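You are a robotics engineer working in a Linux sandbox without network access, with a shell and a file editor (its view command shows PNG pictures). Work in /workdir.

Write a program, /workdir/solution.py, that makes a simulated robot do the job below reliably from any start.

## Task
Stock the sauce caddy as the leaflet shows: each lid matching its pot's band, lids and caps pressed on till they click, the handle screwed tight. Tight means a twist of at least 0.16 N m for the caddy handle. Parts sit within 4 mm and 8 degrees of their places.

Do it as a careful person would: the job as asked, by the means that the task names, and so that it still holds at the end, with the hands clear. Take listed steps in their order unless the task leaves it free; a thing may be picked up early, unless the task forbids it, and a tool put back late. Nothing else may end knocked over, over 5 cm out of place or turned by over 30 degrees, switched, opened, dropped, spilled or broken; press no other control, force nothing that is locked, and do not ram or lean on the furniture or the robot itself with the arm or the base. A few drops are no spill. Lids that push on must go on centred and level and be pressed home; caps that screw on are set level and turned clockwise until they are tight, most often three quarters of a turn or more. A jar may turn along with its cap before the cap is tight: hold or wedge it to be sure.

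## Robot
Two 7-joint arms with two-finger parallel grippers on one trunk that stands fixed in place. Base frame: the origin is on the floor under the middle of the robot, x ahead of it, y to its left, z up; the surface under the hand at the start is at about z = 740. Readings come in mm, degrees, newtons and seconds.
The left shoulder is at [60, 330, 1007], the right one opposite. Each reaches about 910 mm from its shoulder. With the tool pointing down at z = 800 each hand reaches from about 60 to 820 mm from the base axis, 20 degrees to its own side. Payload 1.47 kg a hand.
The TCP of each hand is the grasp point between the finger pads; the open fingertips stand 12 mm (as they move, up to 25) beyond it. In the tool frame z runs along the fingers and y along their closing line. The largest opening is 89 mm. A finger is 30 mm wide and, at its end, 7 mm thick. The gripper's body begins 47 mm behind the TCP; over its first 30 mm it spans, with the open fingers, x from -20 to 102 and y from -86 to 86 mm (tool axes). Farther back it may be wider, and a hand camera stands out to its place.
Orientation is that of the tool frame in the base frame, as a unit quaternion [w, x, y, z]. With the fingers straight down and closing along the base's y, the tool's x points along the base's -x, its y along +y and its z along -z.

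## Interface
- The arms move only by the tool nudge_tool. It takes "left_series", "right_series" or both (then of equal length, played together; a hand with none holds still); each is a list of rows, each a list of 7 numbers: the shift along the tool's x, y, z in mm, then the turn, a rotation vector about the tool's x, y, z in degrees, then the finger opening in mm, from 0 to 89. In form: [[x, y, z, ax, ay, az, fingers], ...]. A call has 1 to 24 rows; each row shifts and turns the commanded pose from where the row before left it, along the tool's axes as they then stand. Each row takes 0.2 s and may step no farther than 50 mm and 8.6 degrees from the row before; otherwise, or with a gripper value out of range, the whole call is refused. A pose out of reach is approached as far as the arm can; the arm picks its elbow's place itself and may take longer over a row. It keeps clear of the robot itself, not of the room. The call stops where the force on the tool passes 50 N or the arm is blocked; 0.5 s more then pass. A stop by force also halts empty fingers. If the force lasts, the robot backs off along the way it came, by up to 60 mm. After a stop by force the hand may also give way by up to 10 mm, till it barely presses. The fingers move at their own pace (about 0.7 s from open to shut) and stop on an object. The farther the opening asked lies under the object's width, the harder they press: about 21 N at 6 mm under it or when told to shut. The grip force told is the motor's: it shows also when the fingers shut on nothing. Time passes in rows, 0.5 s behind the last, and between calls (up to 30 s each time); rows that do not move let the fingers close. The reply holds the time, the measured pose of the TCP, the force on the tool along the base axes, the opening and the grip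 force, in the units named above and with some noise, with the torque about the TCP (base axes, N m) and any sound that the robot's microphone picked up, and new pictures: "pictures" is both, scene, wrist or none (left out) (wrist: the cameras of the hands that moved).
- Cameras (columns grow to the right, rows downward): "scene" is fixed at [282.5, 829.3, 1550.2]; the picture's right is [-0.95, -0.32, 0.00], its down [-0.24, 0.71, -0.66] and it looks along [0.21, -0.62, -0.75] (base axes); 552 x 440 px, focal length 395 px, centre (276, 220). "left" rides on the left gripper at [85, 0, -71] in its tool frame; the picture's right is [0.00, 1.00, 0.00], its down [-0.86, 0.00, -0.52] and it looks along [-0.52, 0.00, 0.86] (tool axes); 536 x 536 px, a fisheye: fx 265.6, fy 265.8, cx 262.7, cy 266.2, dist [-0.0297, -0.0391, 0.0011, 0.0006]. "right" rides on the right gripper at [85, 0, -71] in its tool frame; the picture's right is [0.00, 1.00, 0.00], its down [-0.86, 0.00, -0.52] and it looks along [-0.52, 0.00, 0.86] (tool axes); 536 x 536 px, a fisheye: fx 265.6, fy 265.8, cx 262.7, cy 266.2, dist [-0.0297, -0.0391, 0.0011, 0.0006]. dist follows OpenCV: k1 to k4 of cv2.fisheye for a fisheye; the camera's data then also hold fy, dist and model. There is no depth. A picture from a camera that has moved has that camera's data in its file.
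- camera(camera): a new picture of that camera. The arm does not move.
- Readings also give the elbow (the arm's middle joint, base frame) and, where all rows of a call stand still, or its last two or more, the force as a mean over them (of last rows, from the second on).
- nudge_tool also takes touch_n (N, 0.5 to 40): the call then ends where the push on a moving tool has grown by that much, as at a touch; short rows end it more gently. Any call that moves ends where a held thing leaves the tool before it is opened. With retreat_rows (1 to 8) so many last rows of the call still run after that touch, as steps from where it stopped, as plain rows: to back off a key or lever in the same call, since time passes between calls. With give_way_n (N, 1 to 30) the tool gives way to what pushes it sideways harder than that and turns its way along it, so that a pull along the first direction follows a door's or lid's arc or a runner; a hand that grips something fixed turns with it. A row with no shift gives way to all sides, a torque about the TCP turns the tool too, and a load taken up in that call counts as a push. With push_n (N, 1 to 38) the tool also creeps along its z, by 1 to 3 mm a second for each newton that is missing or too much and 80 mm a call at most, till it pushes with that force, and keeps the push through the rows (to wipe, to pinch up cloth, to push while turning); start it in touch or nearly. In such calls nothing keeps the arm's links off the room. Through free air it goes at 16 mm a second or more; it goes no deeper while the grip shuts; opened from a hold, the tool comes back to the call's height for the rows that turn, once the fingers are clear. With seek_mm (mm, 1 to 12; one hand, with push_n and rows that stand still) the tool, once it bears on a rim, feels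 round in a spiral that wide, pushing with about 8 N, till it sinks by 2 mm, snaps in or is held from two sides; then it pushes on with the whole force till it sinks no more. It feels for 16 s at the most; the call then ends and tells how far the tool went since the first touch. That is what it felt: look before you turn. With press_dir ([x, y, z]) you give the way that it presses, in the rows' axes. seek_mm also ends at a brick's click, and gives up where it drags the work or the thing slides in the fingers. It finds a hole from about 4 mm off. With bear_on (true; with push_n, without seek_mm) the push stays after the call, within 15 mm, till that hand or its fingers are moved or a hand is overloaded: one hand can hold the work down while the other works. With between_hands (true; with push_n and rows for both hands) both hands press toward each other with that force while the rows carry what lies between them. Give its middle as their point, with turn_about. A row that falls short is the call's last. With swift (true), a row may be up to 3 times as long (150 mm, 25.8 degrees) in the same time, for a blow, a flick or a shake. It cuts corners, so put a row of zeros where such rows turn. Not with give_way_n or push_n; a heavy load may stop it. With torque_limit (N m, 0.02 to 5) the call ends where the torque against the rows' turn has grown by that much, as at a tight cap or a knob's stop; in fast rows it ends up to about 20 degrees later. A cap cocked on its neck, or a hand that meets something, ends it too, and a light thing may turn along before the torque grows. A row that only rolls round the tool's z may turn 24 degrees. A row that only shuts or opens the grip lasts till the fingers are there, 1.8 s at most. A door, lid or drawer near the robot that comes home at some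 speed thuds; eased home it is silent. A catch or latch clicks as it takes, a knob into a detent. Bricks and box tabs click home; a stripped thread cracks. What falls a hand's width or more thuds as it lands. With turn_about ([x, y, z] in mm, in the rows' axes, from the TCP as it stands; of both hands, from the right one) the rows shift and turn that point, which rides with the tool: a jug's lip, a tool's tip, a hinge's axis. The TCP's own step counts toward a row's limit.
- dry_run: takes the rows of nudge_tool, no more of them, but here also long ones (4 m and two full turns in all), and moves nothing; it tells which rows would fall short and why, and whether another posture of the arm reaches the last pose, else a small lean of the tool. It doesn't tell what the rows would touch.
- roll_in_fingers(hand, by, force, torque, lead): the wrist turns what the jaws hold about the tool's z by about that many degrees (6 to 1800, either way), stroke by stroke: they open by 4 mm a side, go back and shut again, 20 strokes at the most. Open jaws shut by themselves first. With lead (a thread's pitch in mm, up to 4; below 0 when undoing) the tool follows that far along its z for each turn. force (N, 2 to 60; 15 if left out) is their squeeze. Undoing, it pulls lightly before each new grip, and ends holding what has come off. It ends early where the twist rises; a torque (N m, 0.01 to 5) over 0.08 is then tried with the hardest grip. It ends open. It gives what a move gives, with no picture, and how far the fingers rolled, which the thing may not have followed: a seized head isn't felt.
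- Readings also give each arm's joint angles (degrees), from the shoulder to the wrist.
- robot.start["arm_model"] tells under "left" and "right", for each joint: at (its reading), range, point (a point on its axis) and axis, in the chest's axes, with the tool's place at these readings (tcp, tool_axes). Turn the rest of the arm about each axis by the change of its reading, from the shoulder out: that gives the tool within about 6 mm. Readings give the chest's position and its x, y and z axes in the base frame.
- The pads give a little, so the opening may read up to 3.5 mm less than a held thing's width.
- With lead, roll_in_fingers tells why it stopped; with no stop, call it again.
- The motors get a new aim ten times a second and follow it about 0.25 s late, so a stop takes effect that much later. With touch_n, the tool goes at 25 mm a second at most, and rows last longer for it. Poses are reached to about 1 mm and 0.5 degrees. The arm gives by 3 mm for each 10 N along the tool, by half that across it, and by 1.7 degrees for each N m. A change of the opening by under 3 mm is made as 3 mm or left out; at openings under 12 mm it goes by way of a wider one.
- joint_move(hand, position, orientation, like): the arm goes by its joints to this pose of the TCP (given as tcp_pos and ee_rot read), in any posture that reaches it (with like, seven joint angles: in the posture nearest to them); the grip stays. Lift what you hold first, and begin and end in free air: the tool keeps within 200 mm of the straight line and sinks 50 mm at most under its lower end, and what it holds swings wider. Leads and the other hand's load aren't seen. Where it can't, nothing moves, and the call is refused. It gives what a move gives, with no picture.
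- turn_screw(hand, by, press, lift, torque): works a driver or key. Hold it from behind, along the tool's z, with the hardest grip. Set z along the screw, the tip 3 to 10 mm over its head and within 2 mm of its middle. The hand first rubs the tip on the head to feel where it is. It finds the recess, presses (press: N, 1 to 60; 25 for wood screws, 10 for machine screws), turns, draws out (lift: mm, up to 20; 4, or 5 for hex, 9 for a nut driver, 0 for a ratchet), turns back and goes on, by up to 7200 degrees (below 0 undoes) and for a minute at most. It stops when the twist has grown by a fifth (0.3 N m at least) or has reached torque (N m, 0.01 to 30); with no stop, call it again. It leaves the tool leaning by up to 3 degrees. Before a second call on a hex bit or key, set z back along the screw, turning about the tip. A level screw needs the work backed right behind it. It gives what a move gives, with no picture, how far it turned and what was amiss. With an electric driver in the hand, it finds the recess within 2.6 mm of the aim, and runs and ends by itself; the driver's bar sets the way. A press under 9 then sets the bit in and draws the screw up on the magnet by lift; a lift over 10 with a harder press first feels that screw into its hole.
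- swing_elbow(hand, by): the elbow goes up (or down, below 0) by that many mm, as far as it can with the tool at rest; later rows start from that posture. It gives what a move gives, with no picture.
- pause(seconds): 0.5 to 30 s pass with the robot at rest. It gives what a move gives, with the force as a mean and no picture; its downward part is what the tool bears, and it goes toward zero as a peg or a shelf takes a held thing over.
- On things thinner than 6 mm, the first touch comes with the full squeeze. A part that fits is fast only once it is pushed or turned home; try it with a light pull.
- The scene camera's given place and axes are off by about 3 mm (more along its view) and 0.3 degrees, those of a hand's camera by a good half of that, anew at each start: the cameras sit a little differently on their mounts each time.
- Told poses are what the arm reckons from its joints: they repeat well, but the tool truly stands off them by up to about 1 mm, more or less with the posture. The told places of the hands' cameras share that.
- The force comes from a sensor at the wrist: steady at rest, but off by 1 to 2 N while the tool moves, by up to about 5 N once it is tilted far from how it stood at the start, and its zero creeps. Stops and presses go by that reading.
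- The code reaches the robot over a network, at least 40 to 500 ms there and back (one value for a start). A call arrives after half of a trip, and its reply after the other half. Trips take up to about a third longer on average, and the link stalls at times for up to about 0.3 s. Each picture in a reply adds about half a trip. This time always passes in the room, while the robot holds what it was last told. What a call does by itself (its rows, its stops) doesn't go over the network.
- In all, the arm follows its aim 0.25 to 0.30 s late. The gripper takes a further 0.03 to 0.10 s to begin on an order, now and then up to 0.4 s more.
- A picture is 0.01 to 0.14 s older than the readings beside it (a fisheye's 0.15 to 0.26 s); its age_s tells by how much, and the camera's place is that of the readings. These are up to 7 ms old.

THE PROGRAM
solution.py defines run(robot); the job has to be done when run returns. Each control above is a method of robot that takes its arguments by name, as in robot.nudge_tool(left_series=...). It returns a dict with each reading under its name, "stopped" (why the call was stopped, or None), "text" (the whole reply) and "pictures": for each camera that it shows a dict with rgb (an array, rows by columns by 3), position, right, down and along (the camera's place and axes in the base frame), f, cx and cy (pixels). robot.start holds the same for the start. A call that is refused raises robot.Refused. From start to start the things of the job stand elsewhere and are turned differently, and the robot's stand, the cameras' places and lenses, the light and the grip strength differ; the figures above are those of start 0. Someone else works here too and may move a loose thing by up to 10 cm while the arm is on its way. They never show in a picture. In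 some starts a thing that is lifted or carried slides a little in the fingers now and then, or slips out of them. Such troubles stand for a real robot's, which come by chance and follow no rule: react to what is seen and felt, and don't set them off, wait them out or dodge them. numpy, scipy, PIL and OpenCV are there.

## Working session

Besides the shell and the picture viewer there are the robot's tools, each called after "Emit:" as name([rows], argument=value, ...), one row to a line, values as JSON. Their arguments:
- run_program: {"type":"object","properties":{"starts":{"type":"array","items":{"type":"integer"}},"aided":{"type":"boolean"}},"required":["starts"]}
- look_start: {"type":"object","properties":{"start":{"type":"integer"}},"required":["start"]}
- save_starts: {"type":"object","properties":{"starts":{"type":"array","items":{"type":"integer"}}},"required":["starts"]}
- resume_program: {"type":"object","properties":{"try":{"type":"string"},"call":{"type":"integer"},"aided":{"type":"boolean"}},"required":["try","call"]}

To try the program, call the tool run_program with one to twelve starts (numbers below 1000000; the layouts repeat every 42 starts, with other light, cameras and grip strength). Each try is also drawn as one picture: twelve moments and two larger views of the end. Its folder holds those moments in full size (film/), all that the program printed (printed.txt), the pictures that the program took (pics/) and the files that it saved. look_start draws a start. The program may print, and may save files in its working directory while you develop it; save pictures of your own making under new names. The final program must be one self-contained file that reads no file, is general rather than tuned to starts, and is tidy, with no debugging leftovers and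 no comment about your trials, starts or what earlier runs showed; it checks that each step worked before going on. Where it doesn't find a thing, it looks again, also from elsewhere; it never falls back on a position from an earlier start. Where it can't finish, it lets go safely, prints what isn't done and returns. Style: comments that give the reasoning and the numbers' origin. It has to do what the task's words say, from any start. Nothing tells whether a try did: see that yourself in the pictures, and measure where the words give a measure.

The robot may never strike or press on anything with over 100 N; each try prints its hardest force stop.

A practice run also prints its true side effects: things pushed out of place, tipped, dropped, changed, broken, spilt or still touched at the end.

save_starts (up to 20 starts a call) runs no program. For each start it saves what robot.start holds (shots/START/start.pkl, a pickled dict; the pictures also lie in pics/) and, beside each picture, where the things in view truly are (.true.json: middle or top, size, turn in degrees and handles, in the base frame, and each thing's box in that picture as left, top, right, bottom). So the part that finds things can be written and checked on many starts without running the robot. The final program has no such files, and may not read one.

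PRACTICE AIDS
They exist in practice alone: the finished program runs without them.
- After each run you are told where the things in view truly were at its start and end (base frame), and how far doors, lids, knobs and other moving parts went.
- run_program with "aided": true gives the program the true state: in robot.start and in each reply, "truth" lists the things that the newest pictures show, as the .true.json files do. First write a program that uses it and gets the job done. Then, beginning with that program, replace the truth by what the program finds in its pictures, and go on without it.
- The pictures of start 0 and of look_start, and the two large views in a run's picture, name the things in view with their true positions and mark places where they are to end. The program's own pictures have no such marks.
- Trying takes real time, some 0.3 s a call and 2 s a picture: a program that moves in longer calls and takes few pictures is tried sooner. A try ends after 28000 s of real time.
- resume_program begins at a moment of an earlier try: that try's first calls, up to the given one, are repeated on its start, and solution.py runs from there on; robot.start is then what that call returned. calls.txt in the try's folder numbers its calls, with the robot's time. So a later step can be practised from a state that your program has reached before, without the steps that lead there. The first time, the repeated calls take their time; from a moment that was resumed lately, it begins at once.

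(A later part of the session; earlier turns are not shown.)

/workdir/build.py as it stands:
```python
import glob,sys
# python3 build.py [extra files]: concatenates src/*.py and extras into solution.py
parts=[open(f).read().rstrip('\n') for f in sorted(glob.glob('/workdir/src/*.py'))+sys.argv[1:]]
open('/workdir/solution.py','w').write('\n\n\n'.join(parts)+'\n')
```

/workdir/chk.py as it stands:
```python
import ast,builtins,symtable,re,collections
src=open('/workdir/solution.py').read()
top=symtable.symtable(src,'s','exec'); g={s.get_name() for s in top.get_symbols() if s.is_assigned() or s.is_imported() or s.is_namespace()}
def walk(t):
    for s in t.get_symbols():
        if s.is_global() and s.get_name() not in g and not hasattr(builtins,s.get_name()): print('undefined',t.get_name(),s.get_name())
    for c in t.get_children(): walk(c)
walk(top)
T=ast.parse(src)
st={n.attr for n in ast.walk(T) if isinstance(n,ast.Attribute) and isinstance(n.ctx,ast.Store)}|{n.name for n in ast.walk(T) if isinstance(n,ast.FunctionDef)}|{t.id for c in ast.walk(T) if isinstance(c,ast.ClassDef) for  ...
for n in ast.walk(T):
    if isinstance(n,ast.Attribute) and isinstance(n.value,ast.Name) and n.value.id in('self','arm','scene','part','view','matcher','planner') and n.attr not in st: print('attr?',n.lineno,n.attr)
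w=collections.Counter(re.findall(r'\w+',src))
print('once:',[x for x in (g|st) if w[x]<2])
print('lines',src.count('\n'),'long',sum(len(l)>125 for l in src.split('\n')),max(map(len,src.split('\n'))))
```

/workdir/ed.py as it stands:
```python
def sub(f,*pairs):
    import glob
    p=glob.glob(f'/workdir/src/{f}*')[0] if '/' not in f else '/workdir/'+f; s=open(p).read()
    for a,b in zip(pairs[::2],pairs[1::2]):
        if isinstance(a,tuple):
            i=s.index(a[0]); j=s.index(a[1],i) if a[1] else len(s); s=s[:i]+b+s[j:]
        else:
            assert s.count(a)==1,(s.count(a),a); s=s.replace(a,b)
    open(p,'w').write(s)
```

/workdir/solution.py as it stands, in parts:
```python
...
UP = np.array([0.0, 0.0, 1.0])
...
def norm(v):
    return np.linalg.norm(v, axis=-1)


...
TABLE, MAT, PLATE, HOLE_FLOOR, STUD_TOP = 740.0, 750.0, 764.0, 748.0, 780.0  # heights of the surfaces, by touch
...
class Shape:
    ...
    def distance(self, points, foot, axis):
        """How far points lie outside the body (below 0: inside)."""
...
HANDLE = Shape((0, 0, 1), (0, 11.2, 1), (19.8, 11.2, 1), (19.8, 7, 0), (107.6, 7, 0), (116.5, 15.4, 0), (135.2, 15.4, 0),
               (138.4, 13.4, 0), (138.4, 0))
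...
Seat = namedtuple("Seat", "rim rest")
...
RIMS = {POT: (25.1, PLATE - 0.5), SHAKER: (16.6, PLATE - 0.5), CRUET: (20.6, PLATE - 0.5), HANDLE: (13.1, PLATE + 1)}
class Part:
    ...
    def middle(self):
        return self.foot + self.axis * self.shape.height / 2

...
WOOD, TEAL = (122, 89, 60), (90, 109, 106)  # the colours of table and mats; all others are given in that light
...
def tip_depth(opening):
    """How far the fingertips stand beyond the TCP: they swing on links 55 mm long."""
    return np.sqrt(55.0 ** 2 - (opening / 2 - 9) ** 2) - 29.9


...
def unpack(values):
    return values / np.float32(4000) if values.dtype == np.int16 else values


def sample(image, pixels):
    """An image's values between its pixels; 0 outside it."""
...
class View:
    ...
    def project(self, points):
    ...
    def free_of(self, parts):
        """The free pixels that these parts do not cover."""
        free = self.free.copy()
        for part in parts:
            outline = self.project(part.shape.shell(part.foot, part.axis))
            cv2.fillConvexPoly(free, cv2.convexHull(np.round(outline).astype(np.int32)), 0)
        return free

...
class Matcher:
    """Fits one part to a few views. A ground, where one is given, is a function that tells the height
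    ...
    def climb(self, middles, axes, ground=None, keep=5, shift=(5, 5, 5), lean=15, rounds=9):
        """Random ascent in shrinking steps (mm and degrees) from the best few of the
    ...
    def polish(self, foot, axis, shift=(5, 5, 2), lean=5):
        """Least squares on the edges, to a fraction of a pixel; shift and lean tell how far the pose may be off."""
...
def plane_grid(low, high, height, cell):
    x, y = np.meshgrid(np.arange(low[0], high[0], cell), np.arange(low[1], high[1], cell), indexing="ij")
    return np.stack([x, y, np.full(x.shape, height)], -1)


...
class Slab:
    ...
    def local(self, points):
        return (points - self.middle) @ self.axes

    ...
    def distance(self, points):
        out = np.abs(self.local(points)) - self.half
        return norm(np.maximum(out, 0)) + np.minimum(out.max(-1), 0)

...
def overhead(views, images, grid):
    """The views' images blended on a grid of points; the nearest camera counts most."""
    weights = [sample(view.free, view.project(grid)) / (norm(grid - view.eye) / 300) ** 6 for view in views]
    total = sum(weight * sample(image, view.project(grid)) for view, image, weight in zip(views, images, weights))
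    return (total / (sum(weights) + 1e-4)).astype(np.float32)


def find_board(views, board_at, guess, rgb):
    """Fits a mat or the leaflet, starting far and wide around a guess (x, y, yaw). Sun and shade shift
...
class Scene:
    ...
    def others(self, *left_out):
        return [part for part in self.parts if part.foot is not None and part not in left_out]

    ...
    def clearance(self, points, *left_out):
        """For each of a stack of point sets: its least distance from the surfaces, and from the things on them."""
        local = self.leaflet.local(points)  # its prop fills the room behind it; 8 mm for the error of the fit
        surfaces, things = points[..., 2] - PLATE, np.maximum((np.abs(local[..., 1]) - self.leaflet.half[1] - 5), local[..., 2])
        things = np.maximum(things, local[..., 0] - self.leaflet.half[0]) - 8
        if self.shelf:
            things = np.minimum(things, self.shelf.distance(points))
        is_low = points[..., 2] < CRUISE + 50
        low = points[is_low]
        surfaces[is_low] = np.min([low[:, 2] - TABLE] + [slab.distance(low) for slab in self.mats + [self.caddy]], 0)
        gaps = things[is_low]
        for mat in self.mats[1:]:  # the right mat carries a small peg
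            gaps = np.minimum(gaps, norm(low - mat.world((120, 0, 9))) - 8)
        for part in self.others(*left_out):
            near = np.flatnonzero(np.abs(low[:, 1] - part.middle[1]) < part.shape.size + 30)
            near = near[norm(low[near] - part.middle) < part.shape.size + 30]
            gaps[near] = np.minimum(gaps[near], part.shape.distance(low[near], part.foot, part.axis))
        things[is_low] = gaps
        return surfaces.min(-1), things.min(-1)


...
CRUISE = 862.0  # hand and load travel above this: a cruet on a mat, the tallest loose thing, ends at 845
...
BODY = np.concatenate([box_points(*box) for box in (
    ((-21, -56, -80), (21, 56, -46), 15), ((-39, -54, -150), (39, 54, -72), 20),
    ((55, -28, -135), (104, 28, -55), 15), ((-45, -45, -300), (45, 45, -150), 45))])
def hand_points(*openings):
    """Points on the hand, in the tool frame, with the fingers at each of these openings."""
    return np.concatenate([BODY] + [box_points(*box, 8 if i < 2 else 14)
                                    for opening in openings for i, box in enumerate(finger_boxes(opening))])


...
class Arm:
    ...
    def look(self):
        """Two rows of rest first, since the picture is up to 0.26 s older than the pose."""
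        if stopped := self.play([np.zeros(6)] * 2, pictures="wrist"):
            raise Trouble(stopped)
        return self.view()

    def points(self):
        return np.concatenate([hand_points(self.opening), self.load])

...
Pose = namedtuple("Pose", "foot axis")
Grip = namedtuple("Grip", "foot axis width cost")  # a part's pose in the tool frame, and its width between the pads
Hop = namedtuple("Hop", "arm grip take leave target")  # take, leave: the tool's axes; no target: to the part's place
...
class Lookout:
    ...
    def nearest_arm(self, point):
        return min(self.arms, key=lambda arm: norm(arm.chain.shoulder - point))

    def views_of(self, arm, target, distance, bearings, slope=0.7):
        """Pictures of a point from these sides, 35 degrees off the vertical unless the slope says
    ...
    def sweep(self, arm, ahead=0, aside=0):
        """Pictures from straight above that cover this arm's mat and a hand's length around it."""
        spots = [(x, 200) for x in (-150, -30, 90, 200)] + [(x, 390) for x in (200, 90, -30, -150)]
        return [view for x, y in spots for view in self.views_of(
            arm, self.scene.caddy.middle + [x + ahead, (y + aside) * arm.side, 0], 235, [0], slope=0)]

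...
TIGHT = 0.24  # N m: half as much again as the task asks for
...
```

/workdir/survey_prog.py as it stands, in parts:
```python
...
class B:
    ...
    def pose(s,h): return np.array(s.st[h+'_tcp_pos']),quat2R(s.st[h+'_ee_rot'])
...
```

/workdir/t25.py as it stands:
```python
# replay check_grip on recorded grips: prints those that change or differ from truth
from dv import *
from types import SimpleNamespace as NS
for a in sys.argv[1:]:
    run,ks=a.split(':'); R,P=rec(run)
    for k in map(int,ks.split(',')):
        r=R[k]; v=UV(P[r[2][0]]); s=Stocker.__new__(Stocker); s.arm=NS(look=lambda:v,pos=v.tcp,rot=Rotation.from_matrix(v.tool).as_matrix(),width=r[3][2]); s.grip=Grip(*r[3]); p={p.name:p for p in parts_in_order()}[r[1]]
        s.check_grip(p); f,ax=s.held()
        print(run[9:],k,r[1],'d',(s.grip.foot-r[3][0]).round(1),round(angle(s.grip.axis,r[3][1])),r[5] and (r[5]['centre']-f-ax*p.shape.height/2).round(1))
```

```bash
cd /workdir && awk 'length>120{print FILENAME":"FNR":"$0}' src/*.py
```

```text
src/10_shapes.py:120:POT = Shape((0, 0, 0), (0, 21, 0), (2.5, 22.5, 0), (20.8, 24.4, 1), (33.1, 24.5, 0), (45.8, 23.6, CLEAR), (39.4, 23.3, 2), (39.4, 0))
src/10_shapes.py:125:HANDLE = Shape((0, 0, 1), (0, 11.2, 1), (19.8, 11.2, 1), (19.8, 7, 0), (107.6, 7, 0), (116.5, 15.4, 0), (135.2, 15.4, 0),
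src/10_shapes.py:131:SEATS = {POT: IN_HOLE, SHAKER: IN_HOLE, CRUET: IN_HOLE, LID: Seat(794, 786.5), CAP: Seat(843, 831.5), HANDLE: Seat(STUD_TOP, 769)}
src/20_view.py:70:        free = cv2.circle(np.zeros(self.image.shape[:2], np.uint8), (round(picture["cx"]), round(picture["cy"])), 260, 1, -1)
src/20_view.py:99:        index = tuple(np.moveaxis(np.clip((unpack(self.tones) - [-1, -0.8, 2]) / cell, 0, [71, 63, 31]).astype(int), -1, 0))
src/20_view.py:108:        dx, dy = (cv2.Sobel(self.image - 0.5 * self.image.mean(2, keepdims=True), -1, *order) / scale for order in ((1, 0), (0, 1)))
src/20_view.py:113:        return np.dstack([lines, 1.6 * cv2.GaussianBlur(lines, (0, 0), 2.5)]), grain / (grain + 0.15 * wide[..., 2] + 0.04 ** 2)
src/20_view.py:124:        far = ((y * cos - x * sin) / spread[0]) ** 2 + ((x * cos + y * sin) / spread[1]) ** 2 + (bright / spread[2]) ** 2
src/30_match.py:15:            free = view.free_of(other for other in others if norm(other.middle - view.eye) < norm(part.middle - view.eye))
src/30_match.py:39:            line = np.sum(sample(view.lines, pixels).reshape(-1, 2, 2).T * np.array([cos * cos - sin * sin, 2 * cos * sin])[:, None], 0)
src/30_match.py:131:    inside, brim = (np.array([32 * sample(view.image, view.project(face + radius * rays)).mean(1) + 10 for view in views])
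src/30_match.py:144:    return sorted(views, key=lambda view: norm(view.eye - point) - 600 * sample(view.free, view.project(around)).mean())[:count]
src/40_scene.py:50:    rim = np.array([point for t in np.linspace(-0.9, 0.9, 12) for side in (-1, 1) for point in ((t, side, 0), (side, t, 0))])
src/40_scene.py:136:                    brightness = overhead(views, [view.tones[..., 2] for view in views], plane_grid(low, high, PLATE, cell))
src/40_scene.py:172:        centres = np.repeat([part.place + (RIMS[part.shape][1] - caddy.middle[2]) * UP for part in owners], len(rays), 0)
src/40_scene.py:185:            return np.array([np.sum((view.project(world) - found) * normals, 1) for view, (normals, found) in zip(views, edges)])
src/40_scene.py:250:            best = max([best] + [matcher.polish(*pose) for _, *pose in found], key=lambda fit: fit.score + 0.02 * (fit.axis[2] > 0.99))
src/40_scene.py:252:            aloft = matcher.polish(*matcher.climb(best.foot[None] + best.axis * half, best.axis[None], rounds=16)[0][1:])
src/40_scene.py:261:        _, part.foot, part.axis = matcher.polish(foot + UP * sunk * (abs(sunk) < 3), axis, shift=(3, 3, 0.01), lean=0.01)
src/40_scene.py:280:        surfaces, things = points[..., 2] - PLATE, np.maximum((np.abs(local[..., 1]) - self.leaflet.half[1] - 5), local[..., 2])
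src/60_plan.py:7:# How far above a part's foot the fingers may end, the best first: on its widest stretch, and clear of the caddy's plate.
src/60_plan.py:8:GRIP_HEIGHTS = {POT: (21, 28, 6), LID: (2.5,), SHAKER: (26, 38, 5), CRUET: (34, 20, 3, 81), CAP: (3, -6), HANDLE: (110, 55, 0)}
src/60_plan.py:27:            if shape.distance(BODY, foot, axis).min() > 4 and shape.distance(hand_points(2 * radius), foot, axis).min() > -0.5:
src/60_plan.py:31:        grips += [Grip(foot + axis * shape.height, -axis, width, cost + 2) for foot, axis, width, cost in grips if axis[2] < -0.1]
src/60_plan.py:40:        presses.append(Grip(np.array([-14 * np.sign(slant), 0, tip_depth(0)]) - axis * shape.height, axis, 0, abs(slant) / 6))
src/60_plan.py:62:        """Where room is short, a shallow bite lets the hand roll about a lying part, and it may come closer to things."""
src/60_plan.py:68:        """For each arm and grip, the cost of the best side to come from (inf: none will do) and the tool axes for it."""
src/60_plan.py:83:            surfaces, things = self.scene.clearance(np.concatenate([points, points[:, ::3] + out[:, None] / 2], 1), self.part)
src/60_plan.py:113:                poses += [Pose(middles[i] - axis * shape.height / 2, axis) for i in np.argsort(-room, kind="stable")[:count] if room[i] > 12]
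src/60_plan.py:124:        last = [grip._replace(cost=grip.cost + (slant / 12 if slant < limit else np.inf)) for grip, slant in zip(grips, slants)]
src/60_plan.py:144:        hops = (self._hop(here, self.options(pose, self.grips), pose) for pose in poses if norm(pose.foot - point) > 150)
src/60_plan.py:150:        return Hop(self.arms[best[0]], self.grips[best[1]], here[1][best], there[1][best], target) if costs[best] < np.inf else None
src/70_job.py:67:            views = self.views_of(self.nearest_arm(scene.caddy.middle), scene.caddy.middle, distance, bearings, slope=0.4)
src/70_job.py:80:        """Finds everything, and makes sure of the parts that were hard to tell, since the hands have to keep clear of all."""
src/70_job.py:89:            mats.append(find_board(views, mat_at, guess, TEAL) or find_board(self.sweep(arm, 0, 60), mat_at, guess, TEAL))
src/70_job.py:102:            views += self.views_of(arm, scene.caddy.middle, 260, (-120, 120), slope=0.4) + self.sweep(arm, 2 * offset, offset)
src/80_work.py:28:        seen = Matcher(part, [self.arm.look()], self.scene.others(part)).polish(part.foot, part.axis, shift=(2, 2, 0.1), lean=0.1)
src/80_work.py:65:        # It may have slid down or across the pads. One picture tells little of depth, so a change has to be well borne out.
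src/80_work.py:100:            score, base.foot, _ = Matcher(base, views, scene.others(base)).polish(base.foot, UP, shift=(1, 1, 0.01), lean=0.01)
src/80_work.py:192:            stopped = stopped or arm.call(arm.robot.roll_in_fingers, hand=arm.name, by=1440, force=20, torque=TIGHT, lead=1.25)
```

```bash
cd /workdir && cat src/60_plan.py; sed -n 112,135p src/10_shapes.py; sed -n 66,128p src/20_view.py
```

```text
# ---------------------------------------------------------------- choosing grips

Pose = namedtuple("Pose", "foot axis")
Grip = namedtuple("Grip", "foot axis width cost")  # a part's pose in the tool frame, and its width between the pads
Hop = namedtuple("Hop", "arm grip take leave target")  # take, leave: the tool's axes; no target: to the part's place

# How far above a part's foot the fingers may end, the best first: on its widest stretch, and clear of the caddy's plate.
GRIP_HEIGHTS = {POT: (21, 28, 6), LID: (2.5,), SHAKER: (26, 38, 5), CRUET: (34, 20, 3, 81), CAP: (3, -6), HANDLE: (110, 55, 0)}


def opening_for(part):
    """6 mm of room for each finger: several times the error of a close look."""
    return 2 * (part.shape.radius + 6)


def grips_for(shape, bite):
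    """Grips across the part's axis. At a slant of 0 the fingers point at its top, at 90 at its side."""
    grips = []
    for slant in (0, 12, -12, 24, -24, 36, -36, 55, -55, 72, -72, 90, -90, 108, -108, 125, -125, -140):
        sin, cos = np.abs(level(slant)[1::-1])
        axis = level(slant - 90)[[0, 2, 1]]
        for rank, height in enumerate(GRIP_HEIGHTS[shape]):
            radius = shape.radius_at(height + np.arange(25)).max()
            # The tips, 30 mm wide, reach past the axis, but stay 2.5 mm off a table that the part lies on.
            depth = 15 if abs(slant) < 30 else min(15, (min(max(radius, 12) - 2.5, bite) - 15 * cos) / sin)
            foot = UP * (tip_depth(2 * radius) - depth) - axis * (height + depth * cos * (abs(slant) < 90) + 15 * sin)
            if shape.distance(BODY, foot, axis).min() > 4 and shape.distance(hand_points(2 * radius), foot, axis).min() > -0.5:
                grips.append(Grip(foot, axis, 2 * radius, rank / 2 + abs(slant) / 40))
    if shape in (LID, CAP):  # they are so short that, upside down, they are taken just as from the top
        grips = [grip for grip in grips if grip.axis[2] < 0.1]
        grips += [Grip(foot + axis * shape.height, -axis, width, cost + 2) for foot, axis, width, cost in grips if axis[2] < -0.1]
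    return grips


def presses_for(shape):
    """Ways to put the shut fingertips on the middle of a part's top: flat, or one edge where the hand has to lean."""
    presses = []
    for slant in (0, 12, -12, 24, -24, 40, -40, 55, -55):
        axis = level(slant - 90)[[0, 2, 1]]
        presses.append(Grip(np.array([-14 * np.sign(slant), 0, tip_depth(0)]) - axis * shape.height, axis, 0, abs(slant) / 6))
    return presses


def way_in(shape, grip, rot):
    """From a grip's pose to where the fingertips are 12 mm clear of the part, as straight up as the pads allow."""
    way = unit(rot[..., 2, :] * [1, 0, 1])
    tips = np.array([[side, 0, tip_depth(grip.width)] for side in (-15, 15)])
    length = (way @ shape.shell(grip.foot, grip.axis).T).max(-1) - (way @ tips.T).min(-1) + 12
    return (rot @ way[..., None])[..., 0] * length[..., None]


def tool_pose(grip, pose, rot):
    """The tool pose, nearest to given tool axes, in which a grip holds the part in a pose."""
    rot = swing(rot @ grip.axis, pose.axis) @ rot
    return pose.foot - rot @ grip.foot, rot


class Planner:
    """Finds a way for one part from where it is to its place."""

    def __init__(self, scene, arms, part, cramped=False):
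        """Where room is short, a shallow bite lets the hand roll about a lying part, and it may come closer to things."""
        self.scene, self.arms, self.part = scene, arms, part
        self.grips = grips_for(part.shape, 4.5 if cramped else 25)
        self.margin = -2 if cramped else 2.5

    def options(self, pose, grips):
        """For each arm and grip, the cost of the best side to come from (inf: none will do) and the tool axes for it."""
        sides = level(np.arange(0, 360, 15))[:, :2] @ np.array(across(pose.axis))
        frames = np.stack([sides, np.cross(sides, pose.axis), np.broadcast_to(-pose.axis, sides.shape)], -1)
        rots = np.array([frames @ turn(level(90), 90 + heading(grip.axis[::2])) for grip in grips])
        lean, roll = angle(rots[..., 2], -UP), np.abs(90 - angle(rots[..., 1], UP))
        # Beyond 58 degrees of lean the wrist would come near the table.
        costs = np.where((lean < 58) & (roll < 25), lean / 40 + roll / 10, np.inf)
        ends = np.zeros((*costs.shape, 2, 3))
        for grip, rot, cost, end in zip(grips, rots, costs, ends):
            good = np.flatnonzero(np.isfinite(cost + grip.cost))
            cost += grip.cost
            if not len(good):
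                continue
            pos, out = pose.foot - rot[good] @ grip.foot, way_in(self.part.shape, grip, rot[good])
            points = placed(hand_points(grip.width, opening_for(self.part) if grip.width else 0), pos, rot[good])
            surfaces, things = self.scene.clearance(np.concatenate([points, points[:, ::3] + out[:, None] / 2], 1), self.part)
            clear = (surfaces > 1.2) & (things > self.margin) & ~self.arms[0].crowded(points[:, ::3])
            cost[good] += np.where(clear, np.maximum(10 - things, 0) / 4, np.inf)
            end[good] = np.stack([pos, pos + out], 1)
        costs = np.array([costs] * len(self.arms))
        good = np.isfinite(costs[0])
        if good.any():
            costs[:, good] += [self._arm_costs(arm, ends[good], rots[good]) for arm in self.arms]
        return costs.min(-1), rots[np.arange(len(grips)), costs.argmin(-1)]

    def _arm_costs(self, arm, ends, rots):
        """What it costs this arm to take the hand from one end to the other of each way in."""
        joints, awkward = arm.chain.solve(ends, rots.repeat(2, 0))
        costs = 0.5 * awkward.reshape(-1, 2).max(1)
        for pos, rot in arm.shunned:  # a trace of 2.7 is a turn of about 30 degrees
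            costs += 1.5 * (norm(ends[:, 0] - pos) < 150) * (np.sum(rots * rot, (1, 2)) > 2.7)
        room = np.min(self.scene.clearance(arm.chain.under_wrist(joints[::2]), self.part), 0)
        return np.where(room > 10, costs, np.inf)

    def stopovers(self, axes, count):
        """Poses with these axes on free spots of the mats, those nearest to the arms first."""
        shape, poses = self.part.shape, []
        for mat in self.scene.mats:
            spots = mat.world([(x, y, 5) for x in (-115, -55, 5, 65) for y in (-80, 0, 80)])
            spots = spots[np.argsort(norm(spots[:, :2] - [430, 0]))]
            for axis in axes:
                shell = shape.shell(-axis * shape.height / 2, axis)
                middles = spots - UP * shell[:, 2].min()
                points = middles[:, None] + shell
                room = np.minimum(self.scene.clearance(points, self.part)[1], 30) * mat.covers(points, -8).all(1)
                poses += [Pose(middles[i] - axis * shape.height / 2, axis) for i in np.argsort(-room, kind="stable")[:count] if room[i] > 12]
        return poses

    def next_hop(self):
        """The first leg of the cheapest route. Each leg is one arm with one grip that suits both its ends.
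        Stopovers are tried upright first; lying ones serve to turn a part that is awkward to get at."""
        part, grips = self.part, self.grips
        # A part goes into its place under a nearly upright hand. The handle is turned about the tool's axis;
        # a lid or cap has to have stood upright before, where it shows which way up it is.
        limit = 1 if part.shape is HANDLE else 25 if part.base else 40
        slants = [angle(grip.axis, -UP) for grip in grips]
        last = [grip._replace(cost=grip.cost + (slant / 12 if slant < limit else np.inf)) for grip, slant in zip(grips, slants)]
        poses = [None, Pose(part.foot, part.axis)]
        tables = [self.options(Pose(self.scene.seat(part), UP), last), self.options(poses[1], grips)]
        for axes, count, enough in (([], 0, 6), ([UP], 5, np.inf), (level(np.arange(0, 360, 45)), 2, np.inf)):
            poses += self.stopovers(axes, count)
            tables += [self.options(pose, grips) for pose in poses[len(tables):]]
            costs = np.array([cost for cost, _ in tables])
            legs = (costs[:, None] + costs).min((2, 3))
            rest = np.append(0, np.full(len(poses) - 1, np.inf))  # from each stopover on, with 4 for stopping there
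            for _ in range(3):
                rest[2:] = 4 + (legs[2:] + rest).min(1)
            if (legs[1] + rest).min() < enough:
                end = (legs[1] + rest).argmin()
                return self._hop(tables[1], tables[end], poses[end])
        return None

    def hop_away(self, point):
        """A leg that takes the part out of the way of a hand at that point."""
        here = self.options(Pose(self.part.foot, self.part.axis), self.grips)
        poses = self.stopovers([UP], 8) + self.stopovers(level(np.arange(0, 360, 90)), 3)
        hops = (self._hop(here, self.options(pose, self.grips), pose) for pose in poses if norm(pose.foot - point) > 150)
        return next(filter(None, hops), None) if np.isfinite(here[0]).any() else None

    def _hop(self, here, there, target):
        costs = here[0] + there[0]
        best = np.unravel_index(costs.argmin(), costs.shape)
        return Hop(self.arms[best[0]], self.grips[best[1]], here[1][best], there[1][best], target) if costs[best] < np.inf else None

    def best(self, pose, grips):
        """The arm, grip and tool axes that suit the part best in a pose."""
        costs, rots = self.options(pose, grips)
        arm, grip = np.unravel_index(costs.argmin(), costs.shape)
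        if np.isinf(costs[arm, grip]):
            raise Trouble("it is out of reach")
        return self.arms[arm], grips[grip], rots[arm, grip]

        a, b = path[..., :-1, :], path[..., 1:, :]
        return np.any([(left_of(n, run, a) != left_of(n, run, b)) & (left_of(a, b - a, n) != left_of(a, b - a, n + run))
                       for n, run in zip(self.nodes, self.runs)], axis=(0, -1))


# Outlines fitted to close pictures of the parts. Skins: a pot's glass, band and contents; a lid's
# outside; a cap's outside and inside; a shaker's body and dome; the handle's wood and brass.
POT = Shape((0, 0, 0), (0, 21, 0), (2.5, 22.5, 0), (20.8, 24.4, 1), (33.1, 24.5, 0), (45.8, 23.6, CLEAR), (39.4, 23.3, 2), (39.4, 0))
LID = Shape((0, 0, 0), (0, 27.9, 0), (11, 28, 0), (11, 0))
SHAKER = Shape((0, 0, 0), (0, 15.3, 0), (50.6, 15.7, CLEAR), (60.5, 15.7, 1), (64.4, 12, 1), (66.3, 6, 1), (66.3, 0))
CRUET = Shape((0, 0, 0), (0, 19.6, 0), (62, 19.6, 0), (79.5, 8.6, 0), (94, 8.6, 0), (94, 0))
CAP = Shape((15, 0, 1), (15, 10.3, 1), (0, 10.3, 0), (0, 13.1, 0), (17.8, 13.3, 0), (17.8, 0))
HANDLE = Shape((0, 0, 1), (0, 11.2, 1), (19.8, 11.2, 1), (19.8, 7, 0), (107.6, 7, 0), (116.5, 15.4, 0), (135.2, 15.4, 0),
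               (138.4, 13.4, 0), (138.4, 0))

# The height of a part's foot where it meets the rim of its seat, and where it comes to rest when centred.
Seat = namedtuple("Seat", "rim rest")
IN_HOLE = Seat(PLATE, HOLE_FLOOR)
SEATS = {POT: IN_HOLE, SHAKER: IN_HOLE, CRUET: IN_HOLE, LID: Seat(794, 786.5), CAP: Seat(843, 831.5), HANDLE: Seat(STUD_TOP, 769)}
# The radius and height of the circle that marks a part's place on the caddy: its hole, or the stud's flange.
RIMS = {POT: (25.1, PLATE - 0.5), SHAKER: (16.6, PLATE - 0.5), CRUET: (20.6, PLATE - 0.5), HANDLE: (13.1, PLATE + 1)}
        self.tool = np.array([picture[name] for name in ("right", "down", "along")]).T @ self.AXES
        self.remount(mount)
        # What shows the room: the rows above the gripper's body, within the fisheye's circle, less the fingers.
        self.image = cv2.GaussianBlur(picture["rgb"][:420].astype(np.float32), (0, 0), 0.7)
        free = cv2.circle(np.zeros(self.image.shape[:2], np.uint8), (round(picture["cx"]), round(picture["cy"])), 260, 1, -1)
        free[-1] = 0
        for box in finger_boxes(opening):
            corners = self.project(self.tcp + box_points(*box, 15) @ self.tool.T)
            cv2.fillConvexPoly(free, cv2.convexHull(np.round(corners).astype(np.int32)), 0)
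        self.free = cv2.erode(free, np.ones((5, 5), np.uint8)).astype(np.float32)
        self.tones = pack(self._balance())
        self.common = self._commonness()
        self.lines, self.grain = map(pack, self._structure())
        self.image = pack(self.image / 32)

    def _balance(self):
        """Each pixel's tone under even white light. Wood and mats fill most of every picture, so
        they tell the camera's colour cast and how the light falls."""
        rgb = self.image + 8  # keeps the grain in the darkest places from looking like colour
        off = np.log(rgb[::4, ::4]) - np.log([WOOD, TEAL])[:, None, None]
        lit, cast = off.mean(3), np.zeros(3)
        off -= lit[..., None]
        for width in (0.12, 0.08, 0.06):
            weight = np.exp(-0.5 * (norm(off - cast) / width) ** 2) * self.free[::4, ::4]
            cast = np.tensordot(weight, off, 3) / (weight.sum() + 10)
        lit, weight = (weight * lit).sum(0), weight.sum(0)
        overall = lit.sum() / (weight.sum() + 1)
        light = (cv2.GaussianBlur(lit, (0, 0), 8) + 0.02 * overall) / (cv2.GaussianBlur(weight, (0, 0), 8) + 0.02)
        return tone(rgb / np.exp(cast) / np.exp(cv2.resize(light, rgb.shape[1::-1]))[..., None])

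    def _commonness(self):
        """How often each pixel's tone occurs in this picture, as a density."""
        cell = np.array([0.04, 0.04, 0.15])
        index = tuple(np.moveaxis(np.clip((unpack(self.tones) - [-1, -0.8, 2]) / cell, 0, [71, 63, 31]).astype(int), -1, 0))
        shape = (72, 64, 32)
        counts = np.bincount(np.ravel_multi_index(index, shape).ravel(), self.free.ravel(), np.prod(shape))
        return (gaussian_filter(counts.reshape(shape), 0.6) / (counts.sum() * cell.prod())).astype(np.float16)[index]

    def _structure(self):
        """From the structure tensor: each pixel's edge as (cos, sin) of twice its normal's angle, scaled
        by how well it stands out, sharp and blurred; and how grainy the picture is there, 0 to 1."""
        scale = 4 * (cv2.GaussianBlur(self.image.mean(2), (0, 0), 2)[..., None] + 25)
        dx, dy = (cv2.Sobel(self.image - 0.5 * self.image.mean(2, keepdims=True), -1, *order) / scale for order in ((1, 0), (0, 1)))
        tensor = np.dstack([np.sum(dx * dx - dy * dy, 2), np.sum(2 * dx * dy, 2), np.sum(dx * dx + dy * dy, 2)])
        wide = cv2.GaussianBlur(tensor, (0, 0), 2)
        lines = tensor[..., :2] / (0.6 * tensor[..., 2:] + wide[..., 2:] + 0.06 ** 2)
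        grain = wide[..., 2] - norm(wide[..., :2])
        return np.dstack([lines, 1.6 * cv2.GaussianBlur(lines, (0, 0), 2.5)]), grain / (grain + 0.15 * wide[..., 2] + 0.04 ** 2)

    def likeness(self, rgb):
        """For each pixel, the chance that it shows this colour rather than anything else."""
        mean = tone(rgb)
        depth = norm(mean[:2])
        cos, sin = unit(mean[:2] + 1e-4).astype(np.float32)
        x, y, bright = np.moveaxis(unpack(self.tones) - mean, -1, 0)
        # The hue holds well, sheen washes a colour out, and the sides of a thing are darker than its top.
        spread = np.float32([0.035 + 0.05 * depth, 0.04 + 0.25 * depth, 0.33])
        bright = np.maximum(bright, 0.65 * bright)
        far = ((y * cos - x * sin) / spread[0]) ** 2 + ((x * cos + y * sin) / spread[1]) ** 2 + (bright / spread[2]) ** 2
        density = 0.07 / spread.prod() / np.square(np.square(1 + far / 5))  # Student's t, for highlights
        return density / (density + 2 * self.common.astype(np.float32) + 0.3)

    def remount(self, mount):
```

```bash
cd /workdir && cp solution.py /tmp/before.py && python3 - <<'E'
from ed import sub
def br(f,*items):
    # break the line before the marker, with the given indent
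    for marker,ind in items:
        sub(f,' '+marker,'\n'+' '*ind+marker)
br('10',('(39.4, 23.3, 2), (39.4, 0))',12))
sub('10',''' (135.2, 15.4, 0),
               (138.4''','''
               (135.2, 15.4, 0), (138.4''')
br('10',('LID: Seat(794',9))
sub('20','''        free = cv2.circle(np.zeros(self.image.shape[:2], np.uint8), (round(picture["cx"]), round(picture["cy"])), 260, 1, -1)
''','''        centre = round(picture["cx"]), round(picture["cy"])
        free = cv2.circle(np.zeros(self.image.shape[:2], np.uint8), centre, 260, 1, -1)
''','''        index = tuple(np.moveaxis(np.clip((unpack(self.tones) - [-1, -0.8, 2]) / cell, 0, [71, 63, 31]).astype(int), -1, 0))
        shape = (72, 64, 32)
''','''        cells = np.clip((unpack(self.tones) - [-1, -0.8, 2]) / cell, 0, [71, 63, 31]).astype(int)
        index, shape = tuple(np.moveaxis(cells, -1, 0)), (72, 64, 32)
''','''        dx, dy = (cv2.Sobel(self.image - 0.5 * self.image.mean(2, keepdims=True), -1, *order) / scale for order in ((1, 0), (0, 1)))
''','''        vivid = self.image - 0.5 * self.image.mean(2, keepdims=True)  # a change of colour counts more than one of light
        dx, dy = (cv2.Sobel(vivid, -1, *order) / scale for order in ((1, 0), (0, 1)))
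''','''        return np.dstack([lines, 1.6 * cv2.GaussianBlur(lines, (0, 0), 2.5)]), grain / (grain + 0.15 * wide[..., 2] + 0.04 ** 2)
''','''        grain = grain / (grain + 0.15 * wide[..., 2] + 0.04 ** 2)
        return np.dstack([lines, 1.6 * cv2.GaussianBlur(lines, (0, 0), 2.5)]), grain
''','''        far = ((y * cos - x * sin) / spread[0]) ** 2 + ((x * cos + y * sin) / spread[1]) ** 2 + (bright / spread[2]) ** 2
''','''        hue, wash = y * cos - x * sin, x * cos + y * sin
        far = (hue / spread[0]) ** 2 + (wash / spread[1]) ** 2 + (bright / spread[2]) ** 2
''')
sub('30','''            free = view.free_of(other for other in others if norm(other.middle - view.eye) < norm(part.middle - view.eye))
''','''            free = view.free_of(other for other in others
                                if norm(other.middle - view.eye) < norm(part.middle - view.eye))
''','''            line = np.sum(sample(view.lines, pixels).reshape(-1, 2, 2).T * np.array([cos * cos - sin * sin, 2 * cos * sin])[:, None], 0)
''','''            doubled = np.array([cos * cos - sin * sin, 2 * cos * sin])
            line = np.sum(sample(view.lines, pixels).reshape(-1, 2, 2).T * doubled[:, None], 0)
''','''    inside, brim = (np.array([32 * sample(view.image, view.project(face + radius * rays)).mean(1) + 10 for view in views])
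                    for radius in (8, 11.3))
''','''    inside, brim = (np.array([32 * sample(view.image, view.project(face + radius * rays)).mean(1) + 10
                              for view in views]) for radius in (8, 11.3))
''','''    return sorted(views, key=lambda view: norm(view.eye - point) - 600 * sample(view.free, view.project(around)).mean())[:count]''',
'''    costs = [norm(view.eye - point) - 600 * sample(view.free, view.project(around)).mean() for view in views]
    return [views[i] for i in np.argsort(costs)[:count]]''')
br('40',('for point in ((t, side, 0)',20))
sub('40','''                    brightness = overhead(views, [view.tones[..., 2] for view in views], plane_grid(low, high, PLATE, cell))
''','''                    grid = plane_grid(low, high, PLATE, cell)
                    brightness = overhead(views, [view.tones[..., 2] for view in views], grid)
''','''        centres = np.repeat([part.place + (RIMS[part.shape][1] - caddy.middle[2]) * UP for part in owners], len(rays), 0)
''','''        centres = [part.place + (RIMS[part.shape][1] - caddy.middle[2]) * UP for part in owners]
        centres = np.repeat(centres, len(rays), 0)
''','''            best = max([best] + [matcher.polish(*pose) for _, *pose in found], key=lambda fit: fit.score + 0.02 * (fit.axis[2] > 0.99))
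''','''            fits = [best] + [matcher.polish(*pose) for _, *pose in found]
            best = max(fits, key=lambda fit: fit.score + 0.02 * (fit.axis[2] > 0.99))
''','''            aloft = matcher.polish(*matcher.climb(best.foot[None] + best.axis * half, best.axis[None], rounds=16)[0][1:])
''','''            _, *pose = matcher.climb(best.foot[None] + best.axis * half, best.axis[None], rounds=16)[0]
            aloft = matcher.polish(*pose)
''','''        _, part.foot, part.axis = matcher.polish(foot + UP * sunk * (abs(sunk) < 3), axis, shift=(3, 3, 0.01), lean=0.01)
''','''        foot = foot + UP * sunk * (abs(sunk) < 3)
        _, part.foot, part.axis = matcher.polish(foot, axis, shift=(3, 3, 0.01), lean=0.01)
''','''        surfaces, things = points[..., 2] - PLATE, np.maximum((np.abs(local[..., 1]) - self.leaflet.half[1] - 5), local[..., 2])
''','''        things = np.maximum(np.abs(local[..., 1]) - self.leaflet.half[1] - 5, local[..., 2])
''','''        is_low = points[..., 2] < CRUISE + 50
''','''        surfaces, is_low = points[..., 2] - PLATE, points[..., 2] < CRUISE + 50
''')
br('40',('for view, (normals, found) in zip(views, edges)])',29))
sub('60','''# How far above a part's foot the fingers may end, the best first: on its widest stretch, and clear of the caddy's plate.
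''','''# How far above a part's foot the fingers may end, the best first: on its widest stretch, and clear of the caddy.
''','''            if shape.distance(BODY, foot, axis).min() > 4 and shape.distance(hand_points(2 * radius), foot, axis).min() > -0.5:
''','''            to_body, to_hand = (shape.distance(points, foot, axis).min() for points in (BODY, hand_points(2 * radius)))
            if to_body > 4 and to_hand > -0.5:
''','''        presses.append(Grip(np.array([-14 * np.sign(slant), 0, tip_depth(0)]) - axis * shape.height, axis, 0, abs(slant) / 6))
''','''        top = np.array([-14 * np.sign(slant), 0, tip_depth(0)])
        presses.append(Grip(top - axis * shape.height, axis, 0, abs(slant) / 6))
''','a shallow bite lets the hand roll about a lying part, and it may come closer to things.','the hand may come closer, and a shallow bite lets it roll about a lying part.',
'''the cost of the best side to come from (inf: none will do) and the tool axes for it.''','the cost of the best side to come from (inf: none will do) and its tool axes.',
'''            surfaces, things = self.scene.clearance(np.concatenate([points, points[:, ::3] + out[:, None] / 2], 1), self.part)
''','''            swept = np.concatenate([points, points[:, ::3] + out[:, None] / 2], 1)
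            surfaces, things = self.scene.clearance(swept, self.part)
''','''                poses += [Pose(middles[i] - axis * shape.height / 2, axis) for i in np.argsort(-room, kind="stable")[:count] if room[i] > 12]
''','''                roomiest = np.argsort(-room, kind="stable")[:count]
                poses += [Pose(middles[i] - axis * shape.height / 2, axis) for i in roomiest if room[i] > 12]
''','''        return Hop(self.arms[best[0]], self.grips[best[1]], here[1][best], there[1][best], target) if costs[best] < np.inf else None
''','''        if np.isinf(costs[best]):
            return None
        return Hop(self.arms[best[0]], self.grips[best[1]], here[1][best], there[1][best], target)
''')
br('60',('CAP: (3, -6), HANDLE',16),('for foot, axis, width, cost in grips if',18),('for grip, slant in zip(grips, slants)]',16),('for pose in poses if norm(pose.foot - point) > 150)',16))
sub('70','''            views = self.views_of(self.nearest_arm(scene.caddy.middle), scene.caddy.middle, distance, bearings, slope=0.4)
''','''            middle = scene.caddy.middle
            views = self.views_of(self.nearest_arm(middle), middle, distance, bearings, slope=0.4)
''','''and makes sure of the parts that were hard to tell, since the hands have to keep clear of all.''','and looks closer at what was hard to tell, since the hands have to keep clear of all.',
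'''            mats.append(find_board(views, mat_at, guess, TEAL) or find_board(self.sweep(arm, 0, 60), mat_at, guess, TEAL))
''','''            mats.append(find_board(views, mat_at, guess, TEAL)
                        or find_board(self.sweep(arm, 0, 60), mat_at, guess, TEAL))
''',''', slope=0.4) + self.sweep(arm, 2 * offset, offset)
''',''', slope=0.4)
            views += self.sweep(arm, 2 * offset, offset)
''')
sub('80','''        seen = Matcher(part, [self.arm.look()], self.scene.others(part)).polish(part.foot, part.axis, shift=(2, 2, 0.1), lean=0.1)
''','''        matcher = Matcher(part, [self.arm.look()], self.scene.others(part))
        seen = matcher.polish(part.foot, part.axis, shift=(2, 2, 0.1), lean=0.1)
''','One picture tells little of depth, so a change has to be well borne out.','One picture tells little of depth, so a change has to be clear.',
'''            score, base.foot, _ = Matcher(base, views, scene.others(base)).polish(base.foot, UP, shift=(1, 1, 0.01), lean=0.01)
''','''            matcher = Matcher(base, views, scene.others(base))
            score, base.foot, _ = matcher.polish(base.foot, UP, shift=(1, 1, 0.01), lean=0.01)
''')
br('80',('torque=TIGHT, lead=1.25)',42))
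E
python3 build.py; python3 chk.py; awk 'length>120{print FNR":"$0}' solution.py; python3 t25.py 028_start109:152,154; cp solution.py final_candidate.py; python3 build.py dev/log.py
```

```text
once: []
lines 1695 long 0 120
109 152 vinegar cruet d [-1.6  0.5  0.1] 0 [ 0.3  1.1 -1.1]
109 154 vinegar cruet d [0.4 0.2 0.1] 0 [1.3 2.8 1.8]
```

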